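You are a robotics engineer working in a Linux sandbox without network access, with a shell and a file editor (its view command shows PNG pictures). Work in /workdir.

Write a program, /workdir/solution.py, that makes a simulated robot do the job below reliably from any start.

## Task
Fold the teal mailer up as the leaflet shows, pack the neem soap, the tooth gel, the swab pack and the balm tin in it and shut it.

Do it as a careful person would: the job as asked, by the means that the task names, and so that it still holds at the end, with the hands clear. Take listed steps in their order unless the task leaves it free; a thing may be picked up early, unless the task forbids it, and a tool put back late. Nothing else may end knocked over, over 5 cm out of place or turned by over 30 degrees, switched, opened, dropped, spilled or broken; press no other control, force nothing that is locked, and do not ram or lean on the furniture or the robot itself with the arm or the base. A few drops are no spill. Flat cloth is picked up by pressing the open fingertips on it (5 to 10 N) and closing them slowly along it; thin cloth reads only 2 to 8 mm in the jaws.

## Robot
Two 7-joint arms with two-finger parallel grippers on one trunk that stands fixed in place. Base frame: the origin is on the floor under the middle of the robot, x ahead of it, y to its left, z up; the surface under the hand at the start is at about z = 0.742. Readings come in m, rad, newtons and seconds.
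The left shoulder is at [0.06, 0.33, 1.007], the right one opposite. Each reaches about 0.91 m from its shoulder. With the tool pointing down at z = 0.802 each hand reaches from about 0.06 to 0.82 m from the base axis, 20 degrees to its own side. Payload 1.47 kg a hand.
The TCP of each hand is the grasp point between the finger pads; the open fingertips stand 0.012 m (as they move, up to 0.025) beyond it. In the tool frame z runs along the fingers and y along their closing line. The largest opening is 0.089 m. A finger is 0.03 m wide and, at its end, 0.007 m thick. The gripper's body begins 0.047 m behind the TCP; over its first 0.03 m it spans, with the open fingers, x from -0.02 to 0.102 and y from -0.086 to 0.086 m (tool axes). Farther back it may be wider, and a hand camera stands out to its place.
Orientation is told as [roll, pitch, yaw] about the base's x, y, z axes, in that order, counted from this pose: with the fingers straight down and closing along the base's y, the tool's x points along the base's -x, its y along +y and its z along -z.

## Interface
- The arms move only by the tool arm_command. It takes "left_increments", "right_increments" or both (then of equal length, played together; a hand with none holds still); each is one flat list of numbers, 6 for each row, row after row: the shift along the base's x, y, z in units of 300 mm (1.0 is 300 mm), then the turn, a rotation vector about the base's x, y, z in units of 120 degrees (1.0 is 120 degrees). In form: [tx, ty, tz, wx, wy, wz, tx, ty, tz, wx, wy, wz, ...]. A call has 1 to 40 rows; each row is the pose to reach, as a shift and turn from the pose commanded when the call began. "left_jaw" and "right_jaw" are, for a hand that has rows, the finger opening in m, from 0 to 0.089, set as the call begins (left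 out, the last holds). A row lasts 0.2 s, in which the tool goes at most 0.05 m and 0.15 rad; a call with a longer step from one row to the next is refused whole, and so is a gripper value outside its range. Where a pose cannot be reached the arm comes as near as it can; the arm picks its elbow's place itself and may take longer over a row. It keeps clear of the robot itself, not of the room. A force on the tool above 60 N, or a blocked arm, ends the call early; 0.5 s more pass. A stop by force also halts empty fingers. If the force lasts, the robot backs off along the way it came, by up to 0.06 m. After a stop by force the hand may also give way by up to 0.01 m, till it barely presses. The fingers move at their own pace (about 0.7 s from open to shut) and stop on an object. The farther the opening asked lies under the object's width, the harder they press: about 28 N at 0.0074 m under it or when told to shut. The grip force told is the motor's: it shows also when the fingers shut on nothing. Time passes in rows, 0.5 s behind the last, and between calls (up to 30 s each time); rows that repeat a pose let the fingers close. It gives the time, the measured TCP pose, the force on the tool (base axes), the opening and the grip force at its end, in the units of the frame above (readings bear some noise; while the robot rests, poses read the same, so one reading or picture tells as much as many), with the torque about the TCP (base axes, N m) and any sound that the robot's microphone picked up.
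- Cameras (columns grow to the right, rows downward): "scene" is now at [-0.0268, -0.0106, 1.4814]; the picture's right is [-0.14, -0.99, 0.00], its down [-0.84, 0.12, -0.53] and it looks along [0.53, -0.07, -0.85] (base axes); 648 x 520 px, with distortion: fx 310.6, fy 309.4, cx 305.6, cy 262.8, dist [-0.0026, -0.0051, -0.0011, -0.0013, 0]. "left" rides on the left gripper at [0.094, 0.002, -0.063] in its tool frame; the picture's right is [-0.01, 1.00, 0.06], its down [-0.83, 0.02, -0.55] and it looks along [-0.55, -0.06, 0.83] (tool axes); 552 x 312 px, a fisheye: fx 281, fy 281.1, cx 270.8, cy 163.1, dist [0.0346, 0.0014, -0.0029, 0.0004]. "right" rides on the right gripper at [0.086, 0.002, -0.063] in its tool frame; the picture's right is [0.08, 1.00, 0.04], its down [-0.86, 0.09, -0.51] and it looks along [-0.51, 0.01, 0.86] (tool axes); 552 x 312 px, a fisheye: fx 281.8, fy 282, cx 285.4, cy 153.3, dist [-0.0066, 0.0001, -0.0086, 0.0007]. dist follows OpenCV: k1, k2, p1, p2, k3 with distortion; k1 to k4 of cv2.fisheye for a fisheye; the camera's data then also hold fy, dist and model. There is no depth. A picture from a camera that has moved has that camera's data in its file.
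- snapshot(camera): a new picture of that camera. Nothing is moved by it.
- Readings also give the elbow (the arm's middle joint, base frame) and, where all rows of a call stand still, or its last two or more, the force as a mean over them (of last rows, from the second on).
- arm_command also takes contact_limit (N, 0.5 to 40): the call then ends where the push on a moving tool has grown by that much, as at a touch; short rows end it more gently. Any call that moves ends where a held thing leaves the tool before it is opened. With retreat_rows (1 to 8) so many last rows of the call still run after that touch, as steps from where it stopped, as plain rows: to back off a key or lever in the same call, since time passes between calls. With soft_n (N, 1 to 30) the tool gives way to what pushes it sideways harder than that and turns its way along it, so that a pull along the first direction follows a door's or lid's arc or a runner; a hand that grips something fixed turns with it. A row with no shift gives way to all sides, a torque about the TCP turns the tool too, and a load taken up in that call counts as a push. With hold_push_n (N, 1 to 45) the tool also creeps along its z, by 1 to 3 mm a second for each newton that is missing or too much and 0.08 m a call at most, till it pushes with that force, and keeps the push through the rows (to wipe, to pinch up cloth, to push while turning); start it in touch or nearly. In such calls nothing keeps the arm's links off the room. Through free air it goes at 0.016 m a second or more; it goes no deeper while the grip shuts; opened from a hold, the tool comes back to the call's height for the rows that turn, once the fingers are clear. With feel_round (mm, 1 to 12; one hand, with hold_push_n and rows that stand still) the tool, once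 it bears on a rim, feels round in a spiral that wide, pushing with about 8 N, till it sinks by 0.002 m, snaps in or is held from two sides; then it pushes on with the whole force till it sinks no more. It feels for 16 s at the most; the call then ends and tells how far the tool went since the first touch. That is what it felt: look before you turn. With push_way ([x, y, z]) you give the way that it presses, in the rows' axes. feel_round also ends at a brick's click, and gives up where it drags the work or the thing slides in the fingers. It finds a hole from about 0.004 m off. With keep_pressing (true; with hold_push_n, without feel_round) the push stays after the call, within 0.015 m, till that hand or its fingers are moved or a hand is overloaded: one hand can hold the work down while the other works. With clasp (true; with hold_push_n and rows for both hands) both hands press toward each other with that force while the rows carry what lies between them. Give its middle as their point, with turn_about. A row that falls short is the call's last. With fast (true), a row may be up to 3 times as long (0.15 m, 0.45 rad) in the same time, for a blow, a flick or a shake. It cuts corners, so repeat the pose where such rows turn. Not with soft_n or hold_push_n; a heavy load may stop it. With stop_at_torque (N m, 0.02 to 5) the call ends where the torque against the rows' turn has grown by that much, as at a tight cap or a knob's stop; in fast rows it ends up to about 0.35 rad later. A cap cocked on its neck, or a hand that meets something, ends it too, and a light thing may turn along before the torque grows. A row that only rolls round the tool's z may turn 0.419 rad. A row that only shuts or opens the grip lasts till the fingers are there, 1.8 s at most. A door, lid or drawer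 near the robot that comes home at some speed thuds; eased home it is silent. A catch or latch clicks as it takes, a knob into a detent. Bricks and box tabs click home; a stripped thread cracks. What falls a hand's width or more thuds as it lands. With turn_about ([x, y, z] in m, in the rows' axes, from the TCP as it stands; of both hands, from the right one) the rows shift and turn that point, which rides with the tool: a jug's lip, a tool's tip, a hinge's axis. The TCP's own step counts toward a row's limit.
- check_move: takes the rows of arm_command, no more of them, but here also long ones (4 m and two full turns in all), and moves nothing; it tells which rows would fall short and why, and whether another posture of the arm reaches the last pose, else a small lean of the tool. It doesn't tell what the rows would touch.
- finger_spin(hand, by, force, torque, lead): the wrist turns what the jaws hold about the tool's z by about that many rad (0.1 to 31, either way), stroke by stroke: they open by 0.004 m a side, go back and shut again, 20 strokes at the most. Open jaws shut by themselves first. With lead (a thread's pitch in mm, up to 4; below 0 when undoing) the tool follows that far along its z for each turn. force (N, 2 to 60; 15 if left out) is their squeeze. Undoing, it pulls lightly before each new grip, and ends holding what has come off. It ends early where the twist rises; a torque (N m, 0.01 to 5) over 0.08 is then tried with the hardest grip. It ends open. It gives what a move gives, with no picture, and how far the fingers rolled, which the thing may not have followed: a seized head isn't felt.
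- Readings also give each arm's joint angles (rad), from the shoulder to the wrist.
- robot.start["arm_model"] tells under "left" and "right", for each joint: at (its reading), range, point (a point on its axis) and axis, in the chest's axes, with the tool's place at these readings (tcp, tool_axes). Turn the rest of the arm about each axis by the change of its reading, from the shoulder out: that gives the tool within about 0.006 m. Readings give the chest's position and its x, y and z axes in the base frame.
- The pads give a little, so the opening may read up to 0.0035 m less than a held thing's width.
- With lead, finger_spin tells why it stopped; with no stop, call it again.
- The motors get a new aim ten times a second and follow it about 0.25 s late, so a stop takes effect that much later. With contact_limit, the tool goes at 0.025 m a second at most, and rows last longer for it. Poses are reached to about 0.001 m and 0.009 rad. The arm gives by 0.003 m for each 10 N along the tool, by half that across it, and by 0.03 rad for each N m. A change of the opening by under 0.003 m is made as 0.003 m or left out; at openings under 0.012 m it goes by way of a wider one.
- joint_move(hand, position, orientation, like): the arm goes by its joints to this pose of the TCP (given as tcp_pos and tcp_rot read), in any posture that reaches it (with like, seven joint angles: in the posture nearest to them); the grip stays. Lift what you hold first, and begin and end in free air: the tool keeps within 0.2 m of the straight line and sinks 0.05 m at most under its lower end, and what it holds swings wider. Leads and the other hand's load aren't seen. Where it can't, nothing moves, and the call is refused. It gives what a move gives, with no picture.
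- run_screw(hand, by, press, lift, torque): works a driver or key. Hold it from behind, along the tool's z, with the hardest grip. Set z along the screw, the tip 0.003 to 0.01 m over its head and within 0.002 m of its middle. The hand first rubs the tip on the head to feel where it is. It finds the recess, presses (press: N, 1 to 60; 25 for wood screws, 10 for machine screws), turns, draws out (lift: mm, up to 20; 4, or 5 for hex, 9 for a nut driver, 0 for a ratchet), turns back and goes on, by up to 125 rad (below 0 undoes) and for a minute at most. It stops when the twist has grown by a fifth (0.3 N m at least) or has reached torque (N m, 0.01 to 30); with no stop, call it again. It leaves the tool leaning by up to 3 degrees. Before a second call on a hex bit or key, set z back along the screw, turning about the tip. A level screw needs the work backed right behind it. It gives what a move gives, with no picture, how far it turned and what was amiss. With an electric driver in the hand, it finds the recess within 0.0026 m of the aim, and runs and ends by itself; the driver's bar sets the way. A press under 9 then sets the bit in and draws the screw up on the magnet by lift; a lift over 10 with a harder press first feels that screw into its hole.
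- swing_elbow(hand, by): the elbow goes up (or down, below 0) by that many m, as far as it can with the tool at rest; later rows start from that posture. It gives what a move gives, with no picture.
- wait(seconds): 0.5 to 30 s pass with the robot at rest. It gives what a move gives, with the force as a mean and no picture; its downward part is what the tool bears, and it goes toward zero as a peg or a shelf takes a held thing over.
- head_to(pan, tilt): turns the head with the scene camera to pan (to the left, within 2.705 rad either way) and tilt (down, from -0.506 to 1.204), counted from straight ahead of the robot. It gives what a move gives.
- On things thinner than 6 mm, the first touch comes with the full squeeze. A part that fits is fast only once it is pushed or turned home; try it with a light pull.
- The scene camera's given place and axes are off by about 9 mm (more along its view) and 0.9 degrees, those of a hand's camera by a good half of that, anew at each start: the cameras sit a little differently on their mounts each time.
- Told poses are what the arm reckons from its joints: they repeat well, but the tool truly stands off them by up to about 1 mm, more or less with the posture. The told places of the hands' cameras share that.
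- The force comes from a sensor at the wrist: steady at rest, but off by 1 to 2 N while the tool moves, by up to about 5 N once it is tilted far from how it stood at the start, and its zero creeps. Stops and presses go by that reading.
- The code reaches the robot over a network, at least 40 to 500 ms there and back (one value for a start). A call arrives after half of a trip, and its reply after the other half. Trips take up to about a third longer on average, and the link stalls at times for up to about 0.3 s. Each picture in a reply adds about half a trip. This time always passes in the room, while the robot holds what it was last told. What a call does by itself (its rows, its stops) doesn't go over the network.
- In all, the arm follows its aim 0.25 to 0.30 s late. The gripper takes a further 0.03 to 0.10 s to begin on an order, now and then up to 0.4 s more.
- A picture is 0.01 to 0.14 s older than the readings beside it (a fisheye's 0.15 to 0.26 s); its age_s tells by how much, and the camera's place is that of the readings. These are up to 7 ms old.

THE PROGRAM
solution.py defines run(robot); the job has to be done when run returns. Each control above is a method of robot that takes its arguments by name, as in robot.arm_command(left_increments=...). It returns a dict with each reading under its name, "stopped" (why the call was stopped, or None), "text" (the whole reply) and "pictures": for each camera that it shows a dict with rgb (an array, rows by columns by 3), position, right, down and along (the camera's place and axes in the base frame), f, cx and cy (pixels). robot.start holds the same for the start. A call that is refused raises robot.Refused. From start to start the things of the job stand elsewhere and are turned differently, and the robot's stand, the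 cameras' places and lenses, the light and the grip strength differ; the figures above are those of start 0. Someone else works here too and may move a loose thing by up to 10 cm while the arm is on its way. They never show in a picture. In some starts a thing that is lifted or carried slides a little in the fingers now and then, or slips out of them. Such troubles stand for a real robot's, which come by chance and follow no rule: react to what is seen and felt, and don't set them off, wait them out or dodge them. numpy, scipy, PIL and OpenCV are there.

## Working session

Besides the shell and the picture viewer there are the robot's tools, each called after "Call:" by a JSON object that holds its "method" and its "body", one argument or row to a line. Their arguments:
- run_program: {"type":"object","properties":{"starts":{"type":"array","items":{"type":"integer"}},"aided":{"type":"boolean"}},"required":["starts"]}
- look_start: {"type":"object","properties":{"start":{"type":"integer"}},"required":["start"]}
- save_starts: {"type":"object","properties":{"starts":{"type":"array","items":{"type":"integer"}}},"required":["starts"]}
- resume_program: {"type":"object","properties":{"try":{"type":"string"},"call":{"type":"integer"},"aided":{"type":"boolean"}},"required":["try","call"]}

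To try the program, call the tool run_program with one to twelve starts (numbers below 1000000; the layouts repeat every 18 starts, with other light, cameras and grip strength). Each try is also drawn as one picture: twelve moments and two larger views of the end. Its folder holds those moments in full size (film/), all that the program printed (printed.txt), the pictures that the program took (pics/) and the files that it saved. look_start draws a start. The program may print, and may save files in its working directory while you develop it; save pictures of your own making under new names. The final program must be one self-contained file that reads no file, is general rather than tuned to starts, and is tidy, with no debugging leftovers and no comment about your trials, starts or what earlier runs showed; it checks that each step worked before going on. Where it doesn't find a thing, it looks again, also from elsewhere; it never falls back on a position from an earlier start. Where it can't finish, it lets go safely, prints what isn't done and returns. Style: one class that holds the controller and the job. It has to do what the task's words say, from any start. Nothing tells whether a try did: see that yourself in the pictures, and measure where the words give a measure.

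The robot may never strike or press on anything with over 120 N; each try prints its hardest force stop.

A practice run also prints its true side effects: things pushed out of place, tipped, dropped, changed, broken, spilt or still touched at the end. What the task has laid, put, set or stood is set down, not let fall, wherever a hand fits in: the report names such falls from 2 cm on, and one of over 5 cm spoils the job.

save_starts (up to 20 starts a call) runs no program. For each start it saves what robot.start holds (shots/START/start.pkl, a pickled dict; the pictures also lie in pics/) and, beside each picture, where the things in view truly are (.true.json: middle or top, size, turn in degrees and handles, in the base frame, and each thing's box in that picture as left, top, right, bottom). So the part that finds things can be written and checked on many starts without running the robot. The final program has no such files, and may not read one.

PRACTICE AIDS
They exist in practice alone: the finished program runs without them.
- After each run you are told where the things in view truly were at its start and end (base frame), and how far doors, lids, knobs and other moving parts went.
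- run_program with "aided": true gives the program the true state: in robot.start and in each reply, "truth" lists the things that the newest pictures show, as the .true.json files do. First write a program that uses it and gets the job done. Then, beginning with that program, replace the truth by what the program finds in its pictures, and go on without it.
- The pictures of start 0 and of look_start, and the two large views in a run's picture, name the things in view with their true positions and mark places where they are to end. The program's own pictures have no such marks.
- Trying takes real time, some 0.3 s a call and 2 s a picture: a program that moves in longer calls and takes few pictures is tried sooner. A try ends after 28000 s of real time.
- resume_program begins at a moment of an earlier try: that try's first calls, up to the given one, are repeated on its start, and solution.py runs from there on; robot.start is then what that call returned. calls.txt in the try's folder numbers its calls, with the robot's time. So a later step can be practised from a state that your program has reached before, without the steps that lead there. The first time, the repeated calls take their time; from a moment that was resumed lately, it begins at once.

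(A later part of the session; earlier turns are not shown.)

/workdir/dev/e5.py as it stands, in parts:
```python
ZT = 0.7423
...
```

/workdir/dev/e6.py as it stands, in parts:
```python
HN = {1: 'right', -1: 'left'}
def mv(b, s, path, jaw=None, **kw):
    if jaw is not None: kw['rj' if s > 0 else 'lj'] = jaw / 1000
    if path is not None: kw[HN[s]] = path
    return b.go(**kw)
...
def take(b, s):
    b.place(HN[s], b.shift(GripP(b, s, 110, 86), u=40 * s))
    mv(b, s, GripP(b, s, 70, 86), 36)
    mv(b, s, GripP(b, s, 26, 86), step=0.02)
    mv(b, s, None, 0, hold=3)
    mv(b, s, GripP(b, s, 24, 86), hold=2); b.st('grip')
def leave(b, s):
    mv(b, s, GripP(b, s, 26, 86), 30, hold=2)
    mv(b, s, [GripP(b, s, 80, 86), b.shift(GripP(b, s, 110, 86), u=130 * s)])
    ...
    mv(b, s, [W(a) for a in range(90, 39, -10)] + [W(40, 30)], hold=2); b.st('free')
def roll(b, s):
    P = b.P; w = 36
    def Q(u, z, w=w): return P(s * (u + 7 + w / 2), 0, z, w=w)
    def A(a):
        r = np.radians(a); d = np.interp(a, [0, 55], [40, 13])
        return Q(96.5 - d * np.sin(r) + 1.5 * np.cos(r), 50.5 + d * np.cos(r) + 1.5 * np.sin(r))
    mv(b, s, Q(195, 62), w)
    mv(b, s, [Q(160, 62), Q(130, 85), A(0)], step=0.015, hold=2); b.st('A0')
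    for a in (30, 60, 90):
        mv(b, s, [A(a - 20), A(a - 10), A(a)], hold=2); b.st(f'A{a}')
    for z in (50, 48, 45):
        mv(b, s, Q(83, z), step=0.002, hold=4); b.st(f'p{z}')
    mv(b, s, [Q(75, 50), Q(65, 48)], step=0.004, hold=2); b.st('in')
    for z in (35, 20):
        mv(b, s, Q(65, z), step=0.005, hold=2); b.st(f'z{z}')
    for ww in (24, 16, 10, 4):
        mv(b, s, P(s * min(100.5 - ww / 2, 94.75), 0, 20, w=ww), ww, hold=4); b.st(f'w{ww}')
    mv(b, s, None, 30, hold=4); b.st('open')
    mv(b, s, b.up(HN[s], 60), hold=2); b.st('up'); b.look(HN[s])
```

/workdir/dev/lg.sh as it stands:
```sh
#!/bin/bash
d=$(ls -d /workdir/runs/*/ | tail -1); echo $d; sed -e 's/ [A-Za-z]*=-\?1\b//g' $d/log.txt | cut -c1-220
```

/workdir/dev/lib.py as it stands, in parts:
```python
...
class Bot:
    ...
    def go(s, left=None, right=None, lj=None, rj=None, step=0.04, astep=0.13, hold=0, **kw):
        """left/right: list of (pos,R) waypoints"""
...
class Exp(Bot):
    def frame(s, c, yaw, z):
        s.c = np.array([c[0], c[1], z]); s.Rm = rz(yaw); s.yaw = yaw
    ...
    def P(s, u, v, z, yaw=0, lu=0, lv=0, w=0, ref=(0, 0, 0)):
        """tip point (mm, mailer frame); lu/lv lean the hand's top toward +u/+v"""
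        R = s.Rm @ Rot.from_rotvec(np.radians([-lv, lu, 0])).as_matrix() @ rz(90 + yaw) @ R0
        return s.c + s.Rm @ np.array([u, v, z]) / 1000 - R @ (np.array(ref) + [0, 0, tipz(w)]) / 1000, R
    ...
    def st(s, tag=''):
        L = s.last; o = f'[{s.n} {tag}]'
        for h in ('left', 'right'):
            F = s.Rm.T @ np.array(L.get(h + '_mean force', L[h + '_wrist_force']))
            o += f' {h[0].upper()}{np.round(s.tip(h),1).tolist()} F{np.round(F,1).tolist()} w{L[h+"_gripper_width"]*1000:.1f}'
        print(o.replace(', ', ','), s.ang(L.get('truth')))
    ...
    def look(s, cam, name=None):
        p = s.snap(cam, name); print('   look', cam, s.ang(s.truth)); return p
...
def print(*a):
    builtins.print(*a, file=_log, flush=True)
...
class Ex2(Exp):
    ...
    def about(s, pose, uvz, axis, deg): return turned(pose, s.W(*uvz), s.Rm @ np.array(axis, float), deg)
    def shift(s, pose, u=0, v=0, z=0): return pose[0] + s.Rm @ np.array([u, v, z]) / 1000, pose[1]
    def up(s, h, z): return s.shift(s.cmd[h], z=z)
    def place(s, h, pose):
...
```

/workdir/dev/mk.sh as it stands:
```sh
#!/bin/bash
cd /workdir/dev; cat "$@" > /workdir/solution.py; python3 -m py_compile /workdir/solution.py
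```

View /workdir/tmp/m.png

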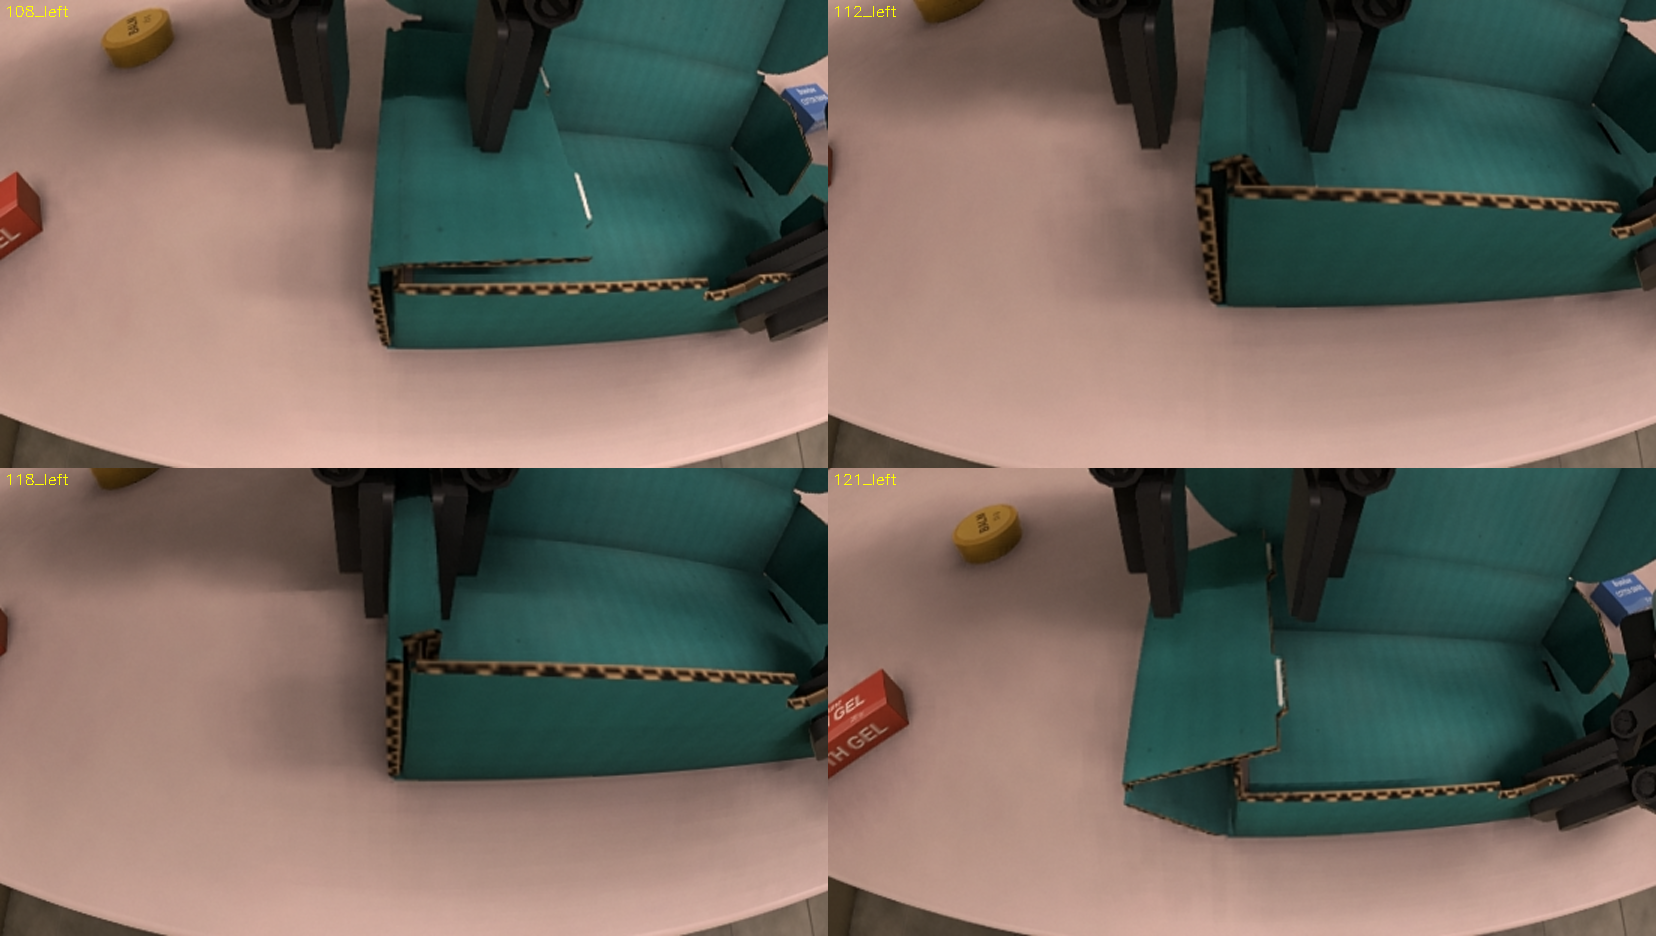

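```bash
cd /workdir/dev; cat > r.py <<'E'
def run(robot):
    b = Ex2(robot); P = b.P; s = -1; w = 36
    b.frame([0.431, -0.001], -90, ZT); b.n = 82
    def Q(u, z, w=w): return P(s * (u + 7 + w / 2), 0, z, w=w)
    b.st('start')
    for u, z in ((70, 52), (76, 51), (80, 50), (82, 49), (82, 48)):
        mv(b, s, Q(u, z), step=0.003, hold=3); b.st(f'u{u} z{z}')
    mv(b, s, Q(u, z), hold=20); b.st('dwell'); b.look('left')
    mv(b, s, Q(65, 48), step=0.004, hold=2); b.st('in')
    for z in (35, 20):
        mv(b, s, Q(65, z), step=0.005, hold=2); b.st(f'z{z}')
    for ww in (24, 16, 10, 4):
        mv(b, s, P(s * min(99.5 - ww / 2, 93.75), 0, 20, w=ww), ww, hold=4); b.st(f'w{ww}')
    b.look('left')
    mv(b, s, None, 30, hold=4); b.st('open')
    mv(b, s, b.up(HN[s], 60), hold=2); b.st('up'); b.look(HN[s])
E
./mk.sh lib.py kin.py arm.py e5.py e6.py r.py
```

```text
(no output)
```

Call:
{"method": "resume_program", "body": {
  "try": "023_start0",
  "call": 82,
  "aided": true
}}

```text
start 0: the program ran to its end; ended at 268 s after 18 calls; force stops 0; side effects: parcel front is still touched; picture: runs/026_start0/film.png
truly, at the start (base frame, m): teal mailer middle [0.463, 0.013, 0.744], turned -100.0 degrees; neem soap middle [0.455, -0.401, 0.753], turned 117.0 degrees; teal mailer inside top [0.467, 0.012, 0.745], turned -100.0 degrees; tooth gel middle [0.404, 0.303, 0.753], turned -53.0 degrees; swab pack middle [0.54, -0.229, 0.751], turned -70.0 degrees; balm tin middle [0.566, 0.267, 0.752], turned 33.0 degrees; teal mailer right wall top middle [0.438, -0.136, 0.744], turned to 0.0 degrees (shut 90.0, open 0.0); teal mailer right inner wall middle [0.434, -0.163, 0.744], turned to 0.0 degrees (shut 90.0, open 0.0); teal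 mailer right outer wall middle [0.443, -0.109, 0.744], turned to 0.0 degrees (shut 90.0, open 0.0); teal mailer right back ear middle [0.518, -0.116, 0.744], turned to 0.0 degrees (shut 90.0, open 0.0); teal mailer right front ear middle [0.369, -0.091, 0.744], turned to -0.0 degrees (shut 90.0, open 0.0); teal mailer left front ear middle [0.408, 0.141, 0.744], turned to -0.0 degrees (shut 90.0, open 0.0); teal mailer left inner wall middle [0.493, 0.188, 0.744], turned to 0.0 degrees (shut 90.0, open 0.0); teal mailer left wall top middle [0.488, 0.161, 0.744], turned to 0.0 degrees (shut 90.0, open 0.0); teal mailer left outer wall middle [0.483, 0.134, 0.744], turned to 0.0 degrees (shut 90.0, open 0.0); teal mailer right lid wing middle [0.597, -0.116, 0.744], turned to 0.0 degrees (shut 90.0, open 0.0)
truly, at the end (base frame, m): teal mailer middle [0.431, 0.0, 0.744], turned -90.0 degrees; neem soap middle [0.455, -0.401, 0.753], turned 117.0 degrees; teal mailer inside top [0.435, 0.0, 0.745], turned -90.0 degrees; tooth gel middle [0.404, 0.303, 0.753], turned -53.0 degrees; swab pack middle [0.54, -0.229, 0.751], turned -70.0 degrees; balm tin middle [0.566, 0.267, 0.752], turned 33.0 degrees; teal mailer front wall middle [0.377, 0.0, 0.768], turned to 87.7 degrees (shut 90.0, open 0.0); teal mailer left wall top middle [0.43, 0.096, 0.794], turned to 70.9 degrees (shut 90.0, open 0.0); teal mailer right front ear middle [0.4, -0.097, 0.768], turned to 85.1 degrees (shut 90.0, open 0.0); teal mailer left lid wing middle [0.496, 0.105, 0.844], turned to 0.7 degrees (shut 90.0, open 0.0); teal mailer left inner wall middle [0.43, 0.092, 0.771], turned to 107.9 degrees (shut 90.0, open 0.0); teal mailer left outer wall middle [0.43, 0.099, 0.769], turned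 to 89.7 degrees (shut 90.0, open 0.0); teal mailer left back ear middle [0.463, 0.096, 0.77], turned to 89.5 degrees (shut 90.0, open 0.0); teal mailer left front ear middle [0.399, 0.095, 0.768], turned to 89.5 degrees (shut 90.0, open 0.0); teal mailer right back ear middle [0.465, -0.098, 0.77], turned to 80.1 degrees (shut 90.0, open 0.0); teal mailer right outer wall middle [0.431, -0.123, 0.744], turned to 1.0 degrees (shut 90.0, open 0.0)
truly, parts that move: teal mailer right wall top turns from 90 (shut) to 0 (open) degrees: 0 at the start, 0 to 0 on the way, 0 at the end; teal mailer right inner wall turns from 90 (shut) to 0 (open) degrees: 0 at the start, 0 to 0 on the way, 0 at the end; teal mailer right outer wall turns from 90 (shut) to 0 (open) degrees: 0 at the start, 0 to 1 on the way, 1 at the end; teal mailer right back ear turns from 90 (shut) to 0 (open) degrees: 0 at the start, 0 to 80.1 on the way, 80.1 at the end; teal mailer right front ear turns from 90 (shut) to 0 (open) degrees: -0 at the start, -0 to 85.1 on the way, 85.1 at the end; teal mailer left front ear turns from 90 (shut) to 0 (open) degrees: -0 at the start, -0 to 90.1 on the way, 89.5 at the end; teal mailer left inner wall turns from 90 (shut) to 0 (open) degrees: 0 at the start, 0 to 109.4 on the way, 107.9 at the end; teal mailer left wall top turns from 90 (shut) to 0 (open) degrees: 0 at the start, 0 to 82.9 on the way, 70.9 at the end
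```

```bash
cd /workdir/dev; ./lg.sh
```

```text
/workdir/runs/026_start0/
[82 start] L[-88.8,-0.0,54.3] F[0.5,0.5,3.4] w36.0 R[29.2,-53.5,25.1] F[2.8,-1.9,7.3] w2.9 M[0, 0, 2] y0 t0 FW=88 Lbe=91 Lfe=89 Liw=27 Low=88 Lwt=68 Rbe=80 Rfe=85
[83 u70 z52] L[-94.4,-0.7,52.2] F[1.9,-0.0,3.7] w36.4 R[29.2,-53.5,25.1] F[2.7,-1.8,7.2] w2.9 M[0, 0, 2] y0 t0 BW=79 FW=88 Lbe=88 Lfe=89 Liw=25 Low=84 Lwt=78 Rbe=80 Rfe=85
[84 u76 z51] L[-99.5,0.1,52.4] F[3.1,0.3,5.8] w36.7 R[29.2,-53.5,25.1] F[2.5,-1.7,7.0] w2.9 M[0, 0, 2] y0 t0 BW=79 FW=88 Lbe=88 Lfe=89 Liw=26 Low=84 Lwt=78 Rbe=80 Rfe=85
[85 u80 z50] L[-102.6,0.8,52.2] F[4.2,-0.3,7.6] w36.7 R[29.1,-53.5,25.1] F[2.3,-1.6,6.8] w2.9 M[0, 0, 2] y0 t0 BW=79 FW=88 Lbe=88 Lfe=89 Liw=26 Low=83 Lwt=78 Rbe=80 Rfe=85
[86 u82 z49] L[-103.7,0.8,52.3] F[4.9,-1.0,9.1] w37.3 R[29.1,-53.5,25.0] F[2.2,-1.5,6.7] w2.9 M[0, 0, 2] y0 t0 BW=80 FW=88 Lbe=88 Lfe=89 Liw=27 Low=83 Lwt=78 Rbe=80 Rfe=85
[87 u82 z48] L[-103.9,0.8,52.2] F[4.7,-1.0,9.1] w37.3 R[29.1,-53.5,25.0] F[2.1,-1.4,6.6] w2.9 M[0, 0, 2] y0 t0 BW=80 FW=88 Lbe=88 Lfe=89 Liw=28 Low=83 Lwt=79 Rbe=80 Rfe=85
[88 dwell] L[-104.3,0.9,51.7] F[4.0,-1.0,9.2] w36.7 R[29.0,-53.5,25.0] F[2.0,-1.3,6.5] w2.9 M[-1, 0, 2] y0 t0 BW=81 FW=88 Lbe=88 Lfe=89 Liw=29 Low=82 Lwt=79 Rbe=80 Rfe=85
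   look left M[-1, 0, 2] y0 t0 FW=88 Lbe=88 Lfe=89 Liw=29 Low=82 Lwt=79 Rbe=80 Rfe=85
[90 in] L[-90.8,0.0,47.4] F[-0.5,0.7,3.0] w36.7 R[28.9,-53.5,24.9] F[1.9,-1.4,6.5] w2.9 M[-1, 0, 2] y0 t0 FW=88 Lbe=89 Lfe=89 Liw=25 Low=86 Lwt=82 Rbe=80 Rfe=85
[91 z35] L[-88.6,-0.1,36.9] F[2.6,0.7,6.1] w37.6 R[28.9,-53.5,24.9] F[1.8,-1.3,6.4] w2.9 M[-1, 0, 2] y0 t0 FW=88 Lbe=89 Lfe=89 Liw=50 Low=87 Lwt=83 Rbe=80 Rfe=85
[92 z20] L[-91.8,-0.8,18.2] F[1.2,0.4,1.4] w36.0 R[28.9,-53.5,24.9] F[1.9,-1.4,6.4] w2.9 M[-1, 0, 2] y0 t0 FW=88 Lbe=89 Lfe=89 Liw=74 Low=88 Lwt=80 Rbe=80 Rfe=85
[93 w24] L[-89.6,-0.9,17.9] F[1.1,0.3,1.2] w24.5 R[28.3,-53.4,24.8] F[0.9,-1.0,6.1] w2.9 M[-1, 0, 2] y0 t0 FW=88 Lbe=89 Lfe=89 Liw=77 Low=88 Lwt=80 Rbe=80 Rfe=85
[94 w16] L[-92.8,-1.2,17.6] F[2.3,-0.1,0.0] w16.7 R[28.3,-53.5,24.8] F[0.7,-0.9,6.0] w2.9 M[-1, 0, 2] y0 t0 FW=88 Lbe=89 Lfe=89 Liw=90 Low=89 Lwt=79 Rbe=80 Rfe=85
[95 w10] L[-95.9,-1.1,18.2] F[0.3,-0.8,1.0] w9.2 R[28.2,-53.4,24.8] F[0.6,-0.8,5.8] w2.9 M[-1, 0, 2] y0 t0 FW=88 Lbe=90 Lfe=90 Liw=109 Low=90 Lwt=71 Rbe=80 Rfe=85
[96 w4] L[-95.8,-1.1,18.1] F[-0.5,-0.8,2.5] w9.2 R[28.2,-53.4,24.7] F[0.5,-0.8,5.7] w2.9 M[-1, 0, 2] y0 t0 FW=88 Lbe=90 Lfe=90 Liw=109 Low=90 Lwt=71 Rbe=80 Rfe=85
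   look left M[-1, 0, 2] y0 t0 FW=88 Lbe=90 Lfe=90 Liw=109 Low=90 Lwt=71 Rbe=80 Rfe=85
[98 open] L[-95.9,-1.1,17.5] F[-0.2,0.1,0.6] w29.5 R[28.2,-53.4,24.7] F[0.5,-0.8,5.8] w2.9 M[-1, 0, 2] y0 t0 FW=88 Lbe=90 Lfe=90 Liw=108 Low=90 Lwt=71 Rbe=80 Rfe=85
[99 up] L[-95.9,-1.4,78.2] F[-0.2,-0.1,0.3] w29.5 R[28.2,-53.4,24.7] F[0.5,-0.7,5.7] w2.9 M[-1, 0, 2] y0 t0 FW=88 Lbe=90 Lfe=90 Liw=108 Low=90 Lwt=71 Rbe=80 Rfe=85
   look left M[-1, 0, 2] y0 t0 FW=88 Lbe=90 Lfe=90 Liw=108 Low=90 Lwt=71 Rbe=80 Rfe=85
```

```bash
cd /workdir; tail -8 runs/026_start0/calls.txt | cut -c1-300; cd dev; cat > r.py <<'E'
def run(robot):
    b = Ex2(robot); P = b.P; s = -1; w = 36
    b.frame([0.431, -0.001], -90, ZT); b.n = 94
    b.st('start')
    for ww in (13, 10):
        mv(b, s, P(s * min(101.5 - ww / 2, 95.75), 0, 18, w=ww), ww, hold=4); b.st(f'w{ww}'); print(b.last['text']); print(list(b.last))
    mv(b, s, None, 30, hold=4); b.st('open')
    mv(b, s, b.up(HN[s], 60), hold=2); b.st('up')
    mv(b, s, P(-95.7, 0, 60), 0, hold=3)
    for z in (53, 50, 47, 44, 40):
        mv(b, s, P(-95.7, 0, z), step=0.003, hold=3); b.st(f'z{z}'); print(b.last['text'].splitlines()[-2:])
    mv(b, s, b.up(HN[s], 60), hold=2); b.st('up')
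    mv(b, s, P(-50, 20, 80, yaw=60), 80, hold=2); b.look('left')
E
./mk.sh lib.py kin.py arm.py e5.py e6.py r.py
```

```text
93 257.7 s arm_command
94 259.5 s arm_command
95 261.4 s arm_command
96 263.4 s arm_command
97 263.7 s snapshot
98 265.8 s arm_command
99 267.5 s arm_command
100 267.7 s snapshot
```

Call:
{"method": "resume_program", "body": {
  "try": "026_start0",
  "call": 94,
  "aided": true
}}

```text
start 0: the program ran to its end; ended at 283 s after 13 calls; force stops 0; side effects: parcel front is still touched; parcel flap is still touched; picture: runs/027_start0/film.png
truly, at the start (base frame, m): teal mailer middle [0.463, 0.013, 0.744], turned -100.0 degrees; neem soap middle [0.455, -0.401, 0.753], turned 117.0 degrees; teal mailer inside top [0.467, 0.012, 0.745], turned -100.0 degrees; tooth gel middle [0.404, 0.303, 0.753], turned -53.0 degrees; swab pack middle [0.54, -0.229, 0.751], turned -70.0 degrees; balm tin middle [0.566, 0.267, 0.752], turned 33.0 degrees; teal mailer right wall top middle [0.438, -0.136, 0.744], turned to 0.0 degrees (shut 90.0, open 0.0); teal mailer right inner wall middle [0.434, -0.163, 0.744], turned to 0.0 degrees (shut 90.0, open 0.0); teal mailer right outer wall middle [0.443, -0.109, 0.744], turned to 0.0 degrees (shut 90.0, open 0.0); teal mailer right back ear middle [0.518, -0.116, 0.744], turned to 0.0 degrees (shut 90.0, open 0.0); teal mailer right front ear middle [0.369, -0.091, 0.744], turned to -0.0 degrees (shut 90.0, open 0.0); teal mailer left front ear middle [0.408, 0.141, 0.744], turned to -0.0 degrees (shut 90.0, open 0.0); teal mailer left inner wall middle [0.493, 0.188, 0.744], turned to 0.0 degrees (shut 90.0, open 0.0); teal mailer left wall top middle [0.488, 0.161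, 0.744], turned to 0.0 degrees (shut 90.0, open 0.0); teal mailer left outer wall middle [0.483, 0.134, 0.744], turned to 0.0 degrees (shut 90.0, open 0.0); teal mailer right lid wing middle [0.597, -0.116, 0.744], turned to 0.0 degrees (shut 90.0, open 0.0)
truly, at the end (base frame, m): teal mailer middle [0.431, 0.0, 0.745], turned -91.0 degrees; neem soap middle [0.455, -0.401, 0.753], turned 117.0 degrees; teal mailer inside top [0.435, 0.0, 0.746], turned -91.0 degrees; tooth gel middle [0.404, 0.303, 0.753], turned -53.0 degrees; swab pack middle [0.54, -0.229, 0.751], turned -70.0 degrees; balm tin middle [0.566, 0.267, 0.752], turned 33.0 degrees; teal mailer front wall middle [0.378, 0.001, 0.769], turned to 87.8 degrees (shut 90.0, open 0.0); teal mailer right front ear middle [0.399, -0.096, 0.769], turned to 85.0 degrees (shut 90.0, open 0.0); teal mailer left wall top middle [0.433, 0.096, 0.793], turned to 88.9 degrees (shut 90.0, open 0.0); teal mailer lid middle [0.505, 0.0, 0.842], turned to -12.3 degrees (shut 90.0, open 0.0); teal mailer left lid wing middle [0.507, 0.105, 0.842], turned to 0.7 degrees (shut 90.0, open 0.0); teal mailer left inner wall middle [0.432, 0.092, 0.769], turned to 90.3 degrees (shut 90.0, open 0.0); teal mailer left back ear middle [0.465, 0.095, 0.769], turned to 89.4 degrees (shut 90.0, open 0.0); teal mailer left outer wall middle [0.433, 0.099, 0.769], turned to 89.4 degrees (shut 90.0, open 0.0); teal mailer back wall middle [0.487, 0.0, 0.769], turned to 83.8 degrees (shut 90.0, open 0.0); teal mailer left front ear middle [0.402, 0.096, 0.768], turned to 89.4 degrees (shut 90.0, open 0.0)
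truly, parts that move: teal mailer right wall top turns from 90 (shut) to 0 (open) degrees: 0 at the start, 0 to 0 on the way, 0 at the end; teal mailer right inner wall turns from 90 (shut) to 0 (open) degrees: 0 at the start, 0 to 0 on the way, 0 at the end; teal mailer right outer wall turns from 90 (shut) to 0 (open) degrees: 0 at the start, 0 to 1 on the way, 1 at the end; teal mailer right back ear turns from 90 (shut) to 0 (open) degrees: 0 at the start, 0 to 80.1 on the way, 80.1 at the end; teal mailer right front ear turns from 90 (shut) to 0 (open) degrees: -0 at the start, -0 to 85.1 on the way, 85 at the end; teal mailer left front ear turns from 90 (shut) to 0 (open) degrees: -0 at the start, -0 to 90.1 on the way, 89.4 at the end; teal mailer left inner wall turns from 90 (shut) to 0 (open) degrees: 0 at the start, 0 to 108.7 on the way, 90.3 at the end; teal mailer left wall top turns from 90 (shut) to 0 (open) degrees: 0 at the start, 0 to 90.6 on the way, 88.9 at the end
```

```bash
cd /workdir/dev; ./lg.sh; ls ../runs/027_start0/pics
```

```text
/workdir/runs/027_start0/
[94 start] L[-92.7,-1.0,17.8] F[2.3,-0.1,0.0] w16.7 R[28.3,-53.5,24.8] F[0.7,-0.9,6.0] w2.9 M[-1, 0, 2] y0 t0 FW=88 Lbe=89 Lfe=89 Liw=90 Low=89 Lwt=79 Rbe=80 Rfe=85
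[95 w13] L[-94.6,-0.7,17.8] F[3.1,-1.3,0.0] w13.7 R[27.8,-53.2,24.8] F[-0.3,-0.3,5.5] w2.9 M[-2, 0, 2] y0 t0 FW=88 Lbe=89 Lfe=89 Liw=101 Low=89 Lwt=72 Rbe=80 Rfe=85
clock: 261.4
left_tcp_pos: [0.4304, 0.0934, 0.7852]
left_tcp_rot: [0.006, 0.005, 0.0]
left_wrist_force: [-1.3, -3.0, 0.1]
left_mean force: [-1.31, -3.08, 0.05]
left_ft_torque: [-0.13, 0.01, 0.01]
left_gripper_width: 0.0137
left_grip_force: 4.5
left_joint angles: [0.295, 0.236, 0.267, 2.351, -0.115, 0.574, -2.487]
left_elbow: [0.1678, 0.283, 1.28]
right_tcp_pos: [0.377, -0.043, 0.7871]
right_tcp_rot: [0.049, 0.616, -1.541]
right_wrist_force: [-0.3, 0.2, 5.4]
right_mean force: [-0.35, 0.25, 5.47]
right_ft_torque: [0.08, -0.07, -0.03]
right_gripper_width: 0.0029
right_grip_force: 25.1
right_joint angles: [0.539, 0.145, 0.099, 2.539, 1.497, 0.449, -2.34]
right_elbow: [0.138, -0.2769, 1.2891]
left joints allow a turn about the tool's z of: [1.222, -6.283]
chest position: [-0.0003, -0.0001, 1.007]
chest axes: [[1.0, 0.0, 0.0001], [0.0, 1.0, 0.0], [-0.0001, 0.0, 1.0]]
head pan, tilt: [-0.14, 1.009]
['stopped', 'text', 'clock', 'left_tcp_pos', 'left_tcp_rot', 'left_wrist_force', 'left_mean force', 'left_ft_torque', 'left_gripper_width', 'left_grip_force', 'left_joint angles', 'left_elbow', 'right_tcp_pos', 'right_tc
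[96 w10] L[-96.3,-0.1,17.9] F[0.8,-0.7,0.0] w9.2 R[27.6,-53.0,24.7] F[-0.6,-0.2,5.4] w2.9 M[-2, 0, 2] y0 t0 FW=88 Lbe=90 Lfe=90 Liw=109 Low=90 Lwt=71 Rbe=80 Rfe=85
clock: 263.4
left_tcp_pos: [0.4309, 0.0951, 0.7851]
left_tcp_rot: [0.007, -0.002, 0.002]
left_wrist_force: [0.1, -0.5, -0.1]
left_mean force: [-0.65, -0.81, 0.04]
left_ft_torque: [-0.01, 0.03, 0.0]
left_gripper_width: 0.0092
left_grip_force: 2.5
left_joint angles: [0.297, 0.232, 0.264, 2.358, -0.126, 0.565, -2.482]
left_elbow: [0.1679, 0.283, 1.2809]
right_tcp_pos: [0.3772, -0.0428, 0.787]
right_tcp_rot: [0.049, 0.616, -1.543]
right_wrist_force: [-0.2, 0.6, 5.5]
right_mean force: [-0.17, 0.64, 5.42]
right_ft_torque: [0.08, -0.1, -0.07]
right_gripper_width: 0.0029
right_grip_force: 24.7
right_joint angles: [0.539, 0.145, 0.099, 2.538, 1.499, 0.449, -2.34]
right_elbow: [0.138, -0.2769, 1.2891]
left joints allow a turn about the tool's z of: [1.222, -6.283]
chest position: [-0.0002, -0.0001, 1.007]
chest axes: [[1.0, 0.0, 0.0001], [0.0, 1.0, 0.0], [-0.0001, 0.0, 1.0]]
head pan, tilt: [-0.14, 1.009]
['stopped', 'text', 'clock', 'left_tcp_pos', 'left_tcp_rot', 'left_wrist_force', 'left_mean force', 'left_ft_torque', 'left_gripper_width', 'left_grip_force', 'left_joint angles', 'left_elbow', 'right_tcp_pos', 'right_tc
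[97 open] L[-96.4,-0.1,18.1] F[-0.0,0.1,0.0] w30.4 R[27.6,-53.0,24.7] F[-0.6,-0.2,5.4] w2.9 M[-2, 0, 2] y0 t0 FW=88 Lbe=89 Lfe=90 Liw=107 Low=90 Lwt=72 Rbe=80 Rfe=85
[98 up] L[-96.6,-0.2,78.3] F[-0.4,-0.1,0.4] w30.4 R[27.6,-53.1,24.6] F[-0.5,-0.2,5.4] w2.9 M[-2, 0, 2] y0 t0 FW=88 Lbe=89 Lfe=90 Liw=107 Low=90 Lwt=72 Rbe=80 Rfe=85
[100 z53] L[-96.6,0.3,54.4] F[-0.8,-0.8,4.0] w0.0 R[27.7,-53.2,24.6] F[-0.5,-0.3,5.3] w2.9 M[-2, 0, 2] y0 t0 FW=88 Lbe=89 Lfe=90 Liw=105 Low=90 Lwt=74 Rbe=80 Rfe=85
['chest axes: [[1.0, 0.0, 0.0001], [0.0, 1.0, 0.0], [-0.0001, 0.0, 1.0]]', 'head pan, tilt: [-0.14, 1.009]']
[101 z50] L[-96.2,0.8,53.7] F[-1.6,-2.0,7.6] w0.0 R[27.7,-53.2,24.6] F[-0.5,-0.2,5.2] w2.9 M[-2, 0, 2] y0 t0 FW=88 Lbe=90 Lfe=90 Liw=100 Low=90 Lwt=78 Rbe=80 Rfe=85
['chest axes: [[1.0, 0.0, 0.0002], [0.0, 1.0, 0.0], [-0.0002, 0.0, 1.0]]', 'head pan, tilt: [-0.14, 1.009]']
   TEXT ['heard: click, click']
[102 z47] L[-95.6,1.2,53.5] F[-1.2,-3.4,13.5] w0.0 R[27.7,-53.1,24.6] F[-0.6,0.1,5.0] w2.9 M[-2, 0, 2] y0 t0 FW=88 Lbe=90 Lfe=90 Liw=99 Low=90 Lwt=80 Rbe=80 Rfe=85
['head pan, tilt: [-0.14, 1.009]', 'heard: click, click']
[103 z44] L[-95.5,1.3,53.3] F[-2.5,-4.0,17.6] w0.0 R[27.7,-53.1,24.6] F[-0.7,0.3,5.0] w2.9 M[-2, 0, 2] y0 t0 FW=88 Lbe=90 Lfe=90 Liw=98 Low=90 Lwt=82 Rbe=80 Rfe=85
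['chest axes: [[1.0, 0.0, 0.0004], [0.0, 1.0, 0.0], [-0.0004, 0.0, 1.0]]', 'head pan, tilt: [-0.14, 1.009]']
[104 z40] L[-95.0,2.1,52.3] F[-4.1,-6.5,25.4] w0.0 R[27.7,-53.1,24.6] F[-0.7,0.6,4.7] w2.9 M[-2, 0, 2] y0 t0 FW=88 Lbe=90 Lfe=90 Liw=90 Low=91 Lwt=91 Rbe=80 Rfe=85
['chest axes: [[1.0, 0.0, 0.0005], [0.0, 1.0, 0.0], [-0.0005, 0.0, 1.0]]', 'head pan, tilt: [-0.14, 1.009]']
[105 up] L[-96.8,-0.1,99.8] F[-0.2,-0.2,0.4] w0.0 R[27.7,-53.1,24.6] F[0.5,-0.2,7.0] w2.9 M[-2, 0, 2] y0 t0 FW=88 Lbe=89 Lfe=89 Liw=90 Low=89 Lwt=89 Rbe=80 Rfe=85
   look left M[-1, 0, 3] y-1 t0 BW=84 FW=88 LID=-12 Lbe=89 Lfe=89 Liw=90 Low=89 Lwt=89 Rfe=85
142_left.json
142_left.png
```

```bash
cd /workdir
cd dev; python3 - <<'E'
s=open('e6.py').read()
i=s.index('def roll')
s=s[:i]+'''def roll(b, s):
    P = b.P; w = 36
    def Q(u, z, w=w): return P(s * (u + 7 + w / 2), -3, z, w=w)
    def A(a):
        r = np.radians(a); d = np.interp(a, [0, 90], [42, 31.5])
        return Q(96.5 - d * np.sin(r) + 1.5 * np.cos(r), 50.5 + d * np.cos(r) + 1.5 * np.sin(r))
    mv(b, s, Q(195, 62), w)
    mv(b, s, [Q(160, 62), Q(130, 85), A(0)], step=0.015, hold=2); b.st('A0')
    mv(b, s, [A(a) for a in range(10, 91, 10)], hold=2); b.st('A90')
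    mv(b, s, [Q(72, 52), Q(80, 50), Q(80, 45)], step=0.003, hold=22); b.st('dwell')
    mv(b, s, Q(65, 46), step=0.004, hold=2); b.st('in')
    for z in (35, 18):
        mv(b, s, Q(66, z), step=0.005, hold=2); b.st(f'z{z}')
    for ww in (16, 6):
        mv(b, s, P(s * min(100.5 - ww / 2, 94.75), -3, 14, w=ww), ww, hold=4); b.st(f'w{ww}')
    mv(b, s, None, 24, hold=3); b.st('open')
    mv(b, s, P(s * 94.75, -3, 62, w=24))
    mv(b, s, P(s * 94.75, -3, 58), 0, hold=3)
    mv(b, s, P(s * 94.75, -3, 38), step=0.003, hold=5); b.st('pressed')
    mv(b, s, P(s * 94.75, -3, 62)); b.st('up')
def side2(b, s):
    P = b.P
    def W(a, off=0):
        r = np.radians(a); lean = np.interp(a, [30, 80], [35, 0])
        return P(s * (98.2 + off + 103.5 * np.cos(r)), 0, 1.5 + 103.5 * np.sin(r), yaw=-90 * s, lu=lean * s, ref=(15, 0, -np.interp(a, [15, 40], [8, 15])))
    b.place(HN[s], b.shift(W(20, 20), z=50))
    g = P(-s * 94.75, 0, 20, w=9)
    mv(b, -s, b.about(g, (-100 * s, 0, 0), (0, -s, 0), 9))
    mv(b, s, [W(16, 20), W(16, -3)], step=0.02, hold=2); b.st('under')
    mv(b, -s, b.shift(g, z=-3), step=0.004, hold=2); b.st('down')
    mv(b, s, [W(x) for x in range(20, 106, 5)], hold=2); b.st('up')
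    mv(b, s, [W(a) for a in range(90, 39, -10)] + [W(40, 30)], hold=2); b.st('free')
'''
open('e6.py','w').write(s)
E
cat > r.py <<'E'
def run(robot):
    b = Ex2(robot); P = b.P; s = -1; w = 36
    b.frame([0.431, 0.001], -90, ZT); b.n = 105
    mv(b, -1, P(-94.75, 0, 65, w=28), 28, hold=2)
    mv(b, -1, P(-94.75, 0, 20, w=28), step=0.02)
    mv(b, -1, P(-94.75, 0, 20, w=9), 0, hold=3); b.st('held')
    leave(b, 1); side2(b, 1); roll(b, 1); b.look('scene')
E
./mk.sh lib.py kin.py arm.py e5.py e6.py r.py
```

```text
(no output)
```

Call:
{"method": "resume_program", "body": {
  "try": "027_start0",
  "call": 105,
  "aided": true
}}

```text
start 0: the program ran to its end; ended at 342 s after 27 calls; force stops 0; side effects: parcel lid is still touched; parcel left dust is still touched; parcel left side is still touched; parcel left inner is still touched; picture: runs/028_start0/film.png
truly, at the start (base frame, m): teal mailer middle [0.463, 0.013, 0.744], turned -100.0 degrees; neem soap middle [0.455, -0.401, 0.753], turned 117.0 degrees; teal mailer inside top [0.467, 0.012, 0.745], turned -100.0 degrees; tooth gel middle [0.404, 0.303, 0.753], turned -53.0 degrees; swab pack middle [0.54, -0.229, 0.751], turned -70.0 degrees; balm tin middle [0.566, 0.267, 0.752], turned 33.0 degrees; teal mailer right wall top middle [0.438, -0.136, 0.744], turned to 0.0 degrees (shut 90.0, open 0.0); teal mailer right inner wall middle [0.434, -0.163, 0.744], turned to 0.0 degrees (shut 90.0, open 0.0); teal mailer right outer wall middle [0.443, -0.109, 0.744], turned to 0.0 degrees (shut 90.0, open 0.0); teal mailer right back ear middle [0.518, -0.116, 0.744], turned to 0.0 degrees (shut 90.0, open 0.0); teal mailer right front ear middle [0.369, -0.091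, 0.744], turned to -0.0 degrees (shut 90.0, open 0.0); teal mailer left front ear middle [0.408, 0.141, 0.744], turned to -0.0 degrees (shut 90.0, open 0.0); teal mailer left inner wall middle [0.493, 0.188, 0.744], turned to 0.0 degrees (shut 90.0, open 0.0); teal mailer left wall top middle [0.488, 0.161, 0.744], turned to 0.0 degrees (shut 90.0, open 0.0); teal mailer left outer wall middle [0.483, 0.134, 0.744], turned to 0.0 degrees (shut 90.0, open 0.0); teal mailer right lid wing middle [0.597, -0.116, 0.744], turned to 0.0 degrees (shut 90.0, open 0.0)
truly, at the end (base frame, m): teal mailer middle [0.431, 0.001, 0.744], turned -90.0 degrees; neem soap middle [0.455, -0.401, 0.753], turned 117.0 degrees; teal mailer inside top [0.435, 0.001, 0.745], turned -90.0 degrees; tooth gel middle [0.404, 0.303, 0.753], turned -53.0 degrees; swab pack middle [0.54, -0.229, 0.751], turned -70.0 degrees; balm tin middle [0.566, 0.267, 0.752], turned 33.0 degrees; teal mailer left wall top middle [0.431, 0.096, 0.793], turned to 89.2 degrees (shut 90.0, open 0.0); teal mailer left inner wall middle [0.431, 0.093, 0.769], turned to 91.4 degrees (shut 90.0, open 0.0); teal mailer left outer wall middle [0.431, 0.099, 0.769], turned to 89.6 degrees (shut 90.0, open 0.0); teal mailer left front ear middle [0.401, 0.096, 0.768], turned to 89.4 degrees (shut 90.0, open 0.0); teal mailer left back ear middle [0.462, 0.096, 0.768], turned to 89.4 degrees (shut 90.0, open 0.0); teal mailer right wall top middle [0.431, -0.095, 0.793], turned to 92.4 degrees (shut 90.0, open 0.0); teal mailer right lid wing middle [0.484, -0.104, 0.845], turned to 8.9 degrees (shut 90.0, open 0.0); teal mailer right inner wall middle [0.431, -0.091, 0.769], turned to 86.7 degrees (shut 90.0, open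 0.0); teal mailer right outer wall middle [0.431, -0.098, 0.769], turned to 89.4 degrees (shut 90.0, open 0.0); teal mailer right front ear middle [0.401, -0.095, 0.768], turned to 89.4 degrees (shut 90.0, open 0.0)
truly, parts that move: teal mailer right wall top turns from 90 (shut) to 0 (open) degrees: 0 at the start, 0 to 96.6 on the way, 92.4 at the end; teal mailer right inner wall turns from 90 (shut) to 0 (open) degrees: 0 at the start, 0 to 104.9 on the way, 86.7 at the end; teal mailer right outer wall turns from 90 (shut) to 0 (open) degrees: 0 at the start, 0 to 90.5 on the way, 89.4 at the end; teal mailer right back ear turns from 90 (shut) to 0 (open) degrees: 0 at the start, 0 to 90.1 on the way, 89.4 at the end; teal mailer right front ear turns from 90 (shut) to 0 (open) degrees: -0 at the start, -0 to 90.1 on the way, 89.4 at the end; teal mailer left front ear turns from 90 (shut) to 0 (open) degrees: -0 at the start, -0 to 90.1 on the way, 89.4 at the end; teal mailer left inner wall turns from 90 (shut) to 0 (open) degrees: 0 at the start, 0 to 108.7 on the way, 91.4 at the end; teal mailer left wall top turns from 90 (shut) to 0 (open) degrees: 0 at the start, 0 to 90.6 on the way, 89.2 at the end
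```

```bash
cd /workdir/dev; ./lg.sh; ls ../runs/028_start0/pics
```

```text
/workdir/runs/028_start0/
[108 held] L[-94.4,-0.2,20.2] F[0.1,-0.2,1.2] w9.5 R[29.5,-53.2,24.7] F[0.3,-0.2,6.8] w2.9 M[0, 0, 2] y0 t0 BW=88 FW=88 Lfe=89 Liw=91 Low=90 Lwt=89 Rbe=80 Rfe=85
[113 under] L[-98.4,0.1,20.6] F[-0.1,0.1,0.2] w9.5 R[201.7,-0.4,14.5] F[0.2,-0.5,0.7] w30.1 M[-2, 0, 17] y0 t9 BW=88 FW=88 Lfe=89 Liw=91 Low=90 Lwt=89
[114 down] L[-94.3,1.1,20.2] F[-2.4,-1.4,6.4] w9.5 R[202.2,-0.5,14.4] F[0.8,-0.6,0.1] w30.1 M[0, 1, 4] y0 t1 BW=88 FW=88 Lfe=90 Liw=91 Low=90 Lwt=89 Riw=6 Row=12 Rwt=6
[115 up] L[-95.3,1.0,20.0] F[-3.1,-1.5,6.1] w9.5 R[87.8,0.5,87.4] F[6.3,0.1,2.9] w30.1 M[-1, 1, 4] y0 t1 Lfe=90 Liw=91 Low=90 Lwt=89 Rfe=90 Riw=13 Row=90 Rwg=9 Rwt=26
[116 free] L[-94.4,0.5,19.7] F[-1.4,-1.2,5.6] w9.5 R[213.2,-0.8,47.1] F[0.3,-0.7,0.5] w30.1 M[0, 0, 2] y0 t0 BW=88 FW=88 Lfe=90 Liw=91 Low=90 Lwt=89 Row=45 Rwt=10
[118 A0] L[-94.2,0.4,19.5] F[-0.7,-1.4,5.6] w9.5 R[123.3,-3.5,92.6] F[0.6,-0.0,-0.0] w36.0 M[0, 0, 3] y0 t0 Lfe=90 Liw=91 Low=90 Lwt=89 Rfe=89 Riw=3 Row=87 Rwg=9 Rwt=13
[119 A90] L[-94.2,0.5,19.4] F[-0.6,-1.1,5.3] w9.5 R[90.3,-2.3,52.2] F[-0.1,0.5,2.3] w36.0 M[0, 0, 2] y0 t0 Lfe=89 Liw=91 Low=90 Lwt=89 Rbe=89 Rfe=89 Riw=11 Row=86 Rwg=9 Rwt=85
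[120 dwell] L[-94.2,0.4,19.2] F[-0.2,-0.1,4.6] w9.5 R[102.9,-2.5,50.5] F[-2.0,-3.3,11.4] w36.7 M[0, 0, 2] y0 t0 Lfe=89 Liw=91 Low=90 Lwt=89 Rbe=88 Rfe=88 Riw=13 Row=73 Rwg=9 Rwt=94
[121 in] L[-94.1,0.4,19.0] F[0.2,0.4,4.6] w9.5 R[91.4,-2.6,49.0] F[1.6,-1.5,6.6] w36.4 M[0, 0, 2] y0 t0 Lfe=89 Liw=91 Low=90 Lwt=89 Rbe=88 Rfe=88 Riw=8 Row=78 Rwg=9 Rwt=97
[122 z35] L[-94.2,0.4,18.9] F[0.4,0.9,4.6] w9.5 R[90.0,-1.3,39.2] F[-0.1,-0.9,9.4] w37.6 M[0, 0, 2] y0 t0 Lfe=89 Liw=91 Low=90 Lwt=89 Rbe=89 Rfe=89 Riw=59 Row=81 Rwg=9 Rwt=68
STOPPED stopped in row 3 (right hand): the held thing left the tool; the comma
[124 z18] L[-94.1,0.3,18.9] F[0.1,-0.3,0.5] w9.5 R[90.4,-2.8,18.6] F[-0.8,-0.0,1.2] w35.6 M[0, 0, 2] y0 t0 Lfe=89 Liw=91 Low=90 Lwt=89 Rbe=89 Rfe=89 Riw=63 Row=88 Rwt=87
[125 w16] L[-93.7,0.4,18.8] F[1.4,0.4,0.3] w9.5 R[91.6,-3.0,15.9] F[-1.4,-1.1,4.1] w19.6 M[1, 0, 2] y0 t0 Lfe=89 Liw=91 Low=90 Lwt=89 Rbe=89 Rfe=89 Riw=78 Row=89 Rwt=86
[126 w6] L[-94.2,0.4,18.8] F[0.8,0.7,0.4] w9.5 R[95.6,-2.8,15.7] F[0.6,-1.7,6.1] w9.5 M[0, 0, 2] y0 t0 Lfe=89 Liw=91 Low=90 Lwt=89 Rbe=90 Rfe=90 Riw=105 Row=90 Rwt=75
[127 open] L[-94.1,0.4,18.9] F[-0.2,0.2,0.4] w9.5 R[95.7,-2.9,15.7] F[0.0,-0.0,0.1] w23.6 M[0, 0, 2] y0 t0 Lfe=89 Liw=91 Low=90 Lwt=89 Rbe=89 Rfe=89 Riw=102 Row=90 Rwt=77
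   TEXT ['heard: click, click']
[130 pressed] L[-94.2,0.3,18.8] F[-0.3,1.5,0.4] w9.5 R[92.4,0.6,51.1] F[3.2,-6.0,25.8] w0.0 M[0, 0, 2] y0 t0 Lfe=89 Liw=91 Low=90 Lwt=89 Rbe=90 Rfe=90 Riw=87 Row=90 Rwg=9 Rwt=94
[131 up] L[-94.1,0.3,18.9] F[-0.1,0.1,0.4] w9.5 R[95.0,-3.6,61.6] F[0.2,-0.2,-0.1] w0.0 M[0, 0, 2] y0 t0 Lfe=89 Liw=91 Low=90 Lwt=89 Rbe=89 Rfe=89 Riw=87 Row=89 Rwg=9 Rwt=92
   look scene M[0, 0, 2] y0 t0 Lfe=89 Liw=91 Low=90 Lwt=89 Rbe=89 Rfe=89 Riw=87 Row=89 Rwg=9 Rwt=92
171_scene.json
171_scene.png
```

```bash
cd /workdir
cd dev; cat > e7.py <<'E'
def flap(b, s, top=135):
    P = b.P; v0 = 56
    def G(a, u=68): return b.about(P(s * u, v0, 152.4 + 36, yaw=-90 * s, lu=90 * s), (0, v0, 152.4), (1, 0, 0), a)
    b.place(HN[s], G(0, 120))
    mv(b, s, G(0), 40, step=0.02)
    mv(b, s, None, 0, hold=3); b.st('flap held')
    for a0, a in ((0, 60), (60, 100), (100, top)):
        mv(b, s, [G(x) for x in range(a0 + 5, a + 1, 5)], hold=2); b.st(f'flap{a}')
    mv(b, s, G(top), hold=20); b.st('dwell')
    mv(b, s, [G(x) for x in range(top, int(top * 0.62), -5)], hold=2); b.st('back')
    mv(b, s, None, 20, hold=3); b.st('open')
    mv(b, s, G(top * 0.62, 150)); b.st('out')
def wing(b, s, pinch=24):
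    P = b.P; w = 40; v0 = 55; z = 104
    def Q(u, n, w=w): return P(s * u, v0 - n + w / 2, z, yaw=-90 * s, lu=90 * s, w=w)
    def A(a):
        r = np.radians(a); d = 34
        return Q(87 + d * np.cos(r) + 1.5 * np.sin(r), d * np.sin(r) - 1.5 * np.cos(r) - 7)
    mv(b, s, [Q(150, -30), Q(121, -25)], w); b.st('behind')
    for a in (30, 60, 90):
        mv(b, s, [A(a - 20), A(a - 10), A(a)], hold=2, step=0.01); b.st(f'A{a}')
    for u in (70, 46):
        mv(b, s, Q(u, 29), step=0.005, hold=2); b.st(f'u{u}')
    mv(b, s, Q(46, pinch - 1.5, pinch), pinch, hold=25); b.st('pinch'); b.look(HN[s])
    mv(b, s, [Q(60, 32), Q(130, 32)], w, step=0.015, hold=2); b.st('out'); b.look(HN[s])
E
cat > r.py <<'E'
def run(robot):
    b = Ex2(robot); P = b.P
    b.frame([0.431, 0.001], -90, ZT); b.n = 131
    mv(b, -1, None, 28, hold=2)
    b.go(left=[P(-94.75, -15, 65, w=28), P(-120, -30, 100, w=28)], right=P(170, -20, 130))
    take(b, -1); flap(b, 1); wing(b, 1); b.look('scene')
E
./mk.sh lib.py kin.py arm.py e5.py e6.py e7.py r.py
```

```text
(no output)
```

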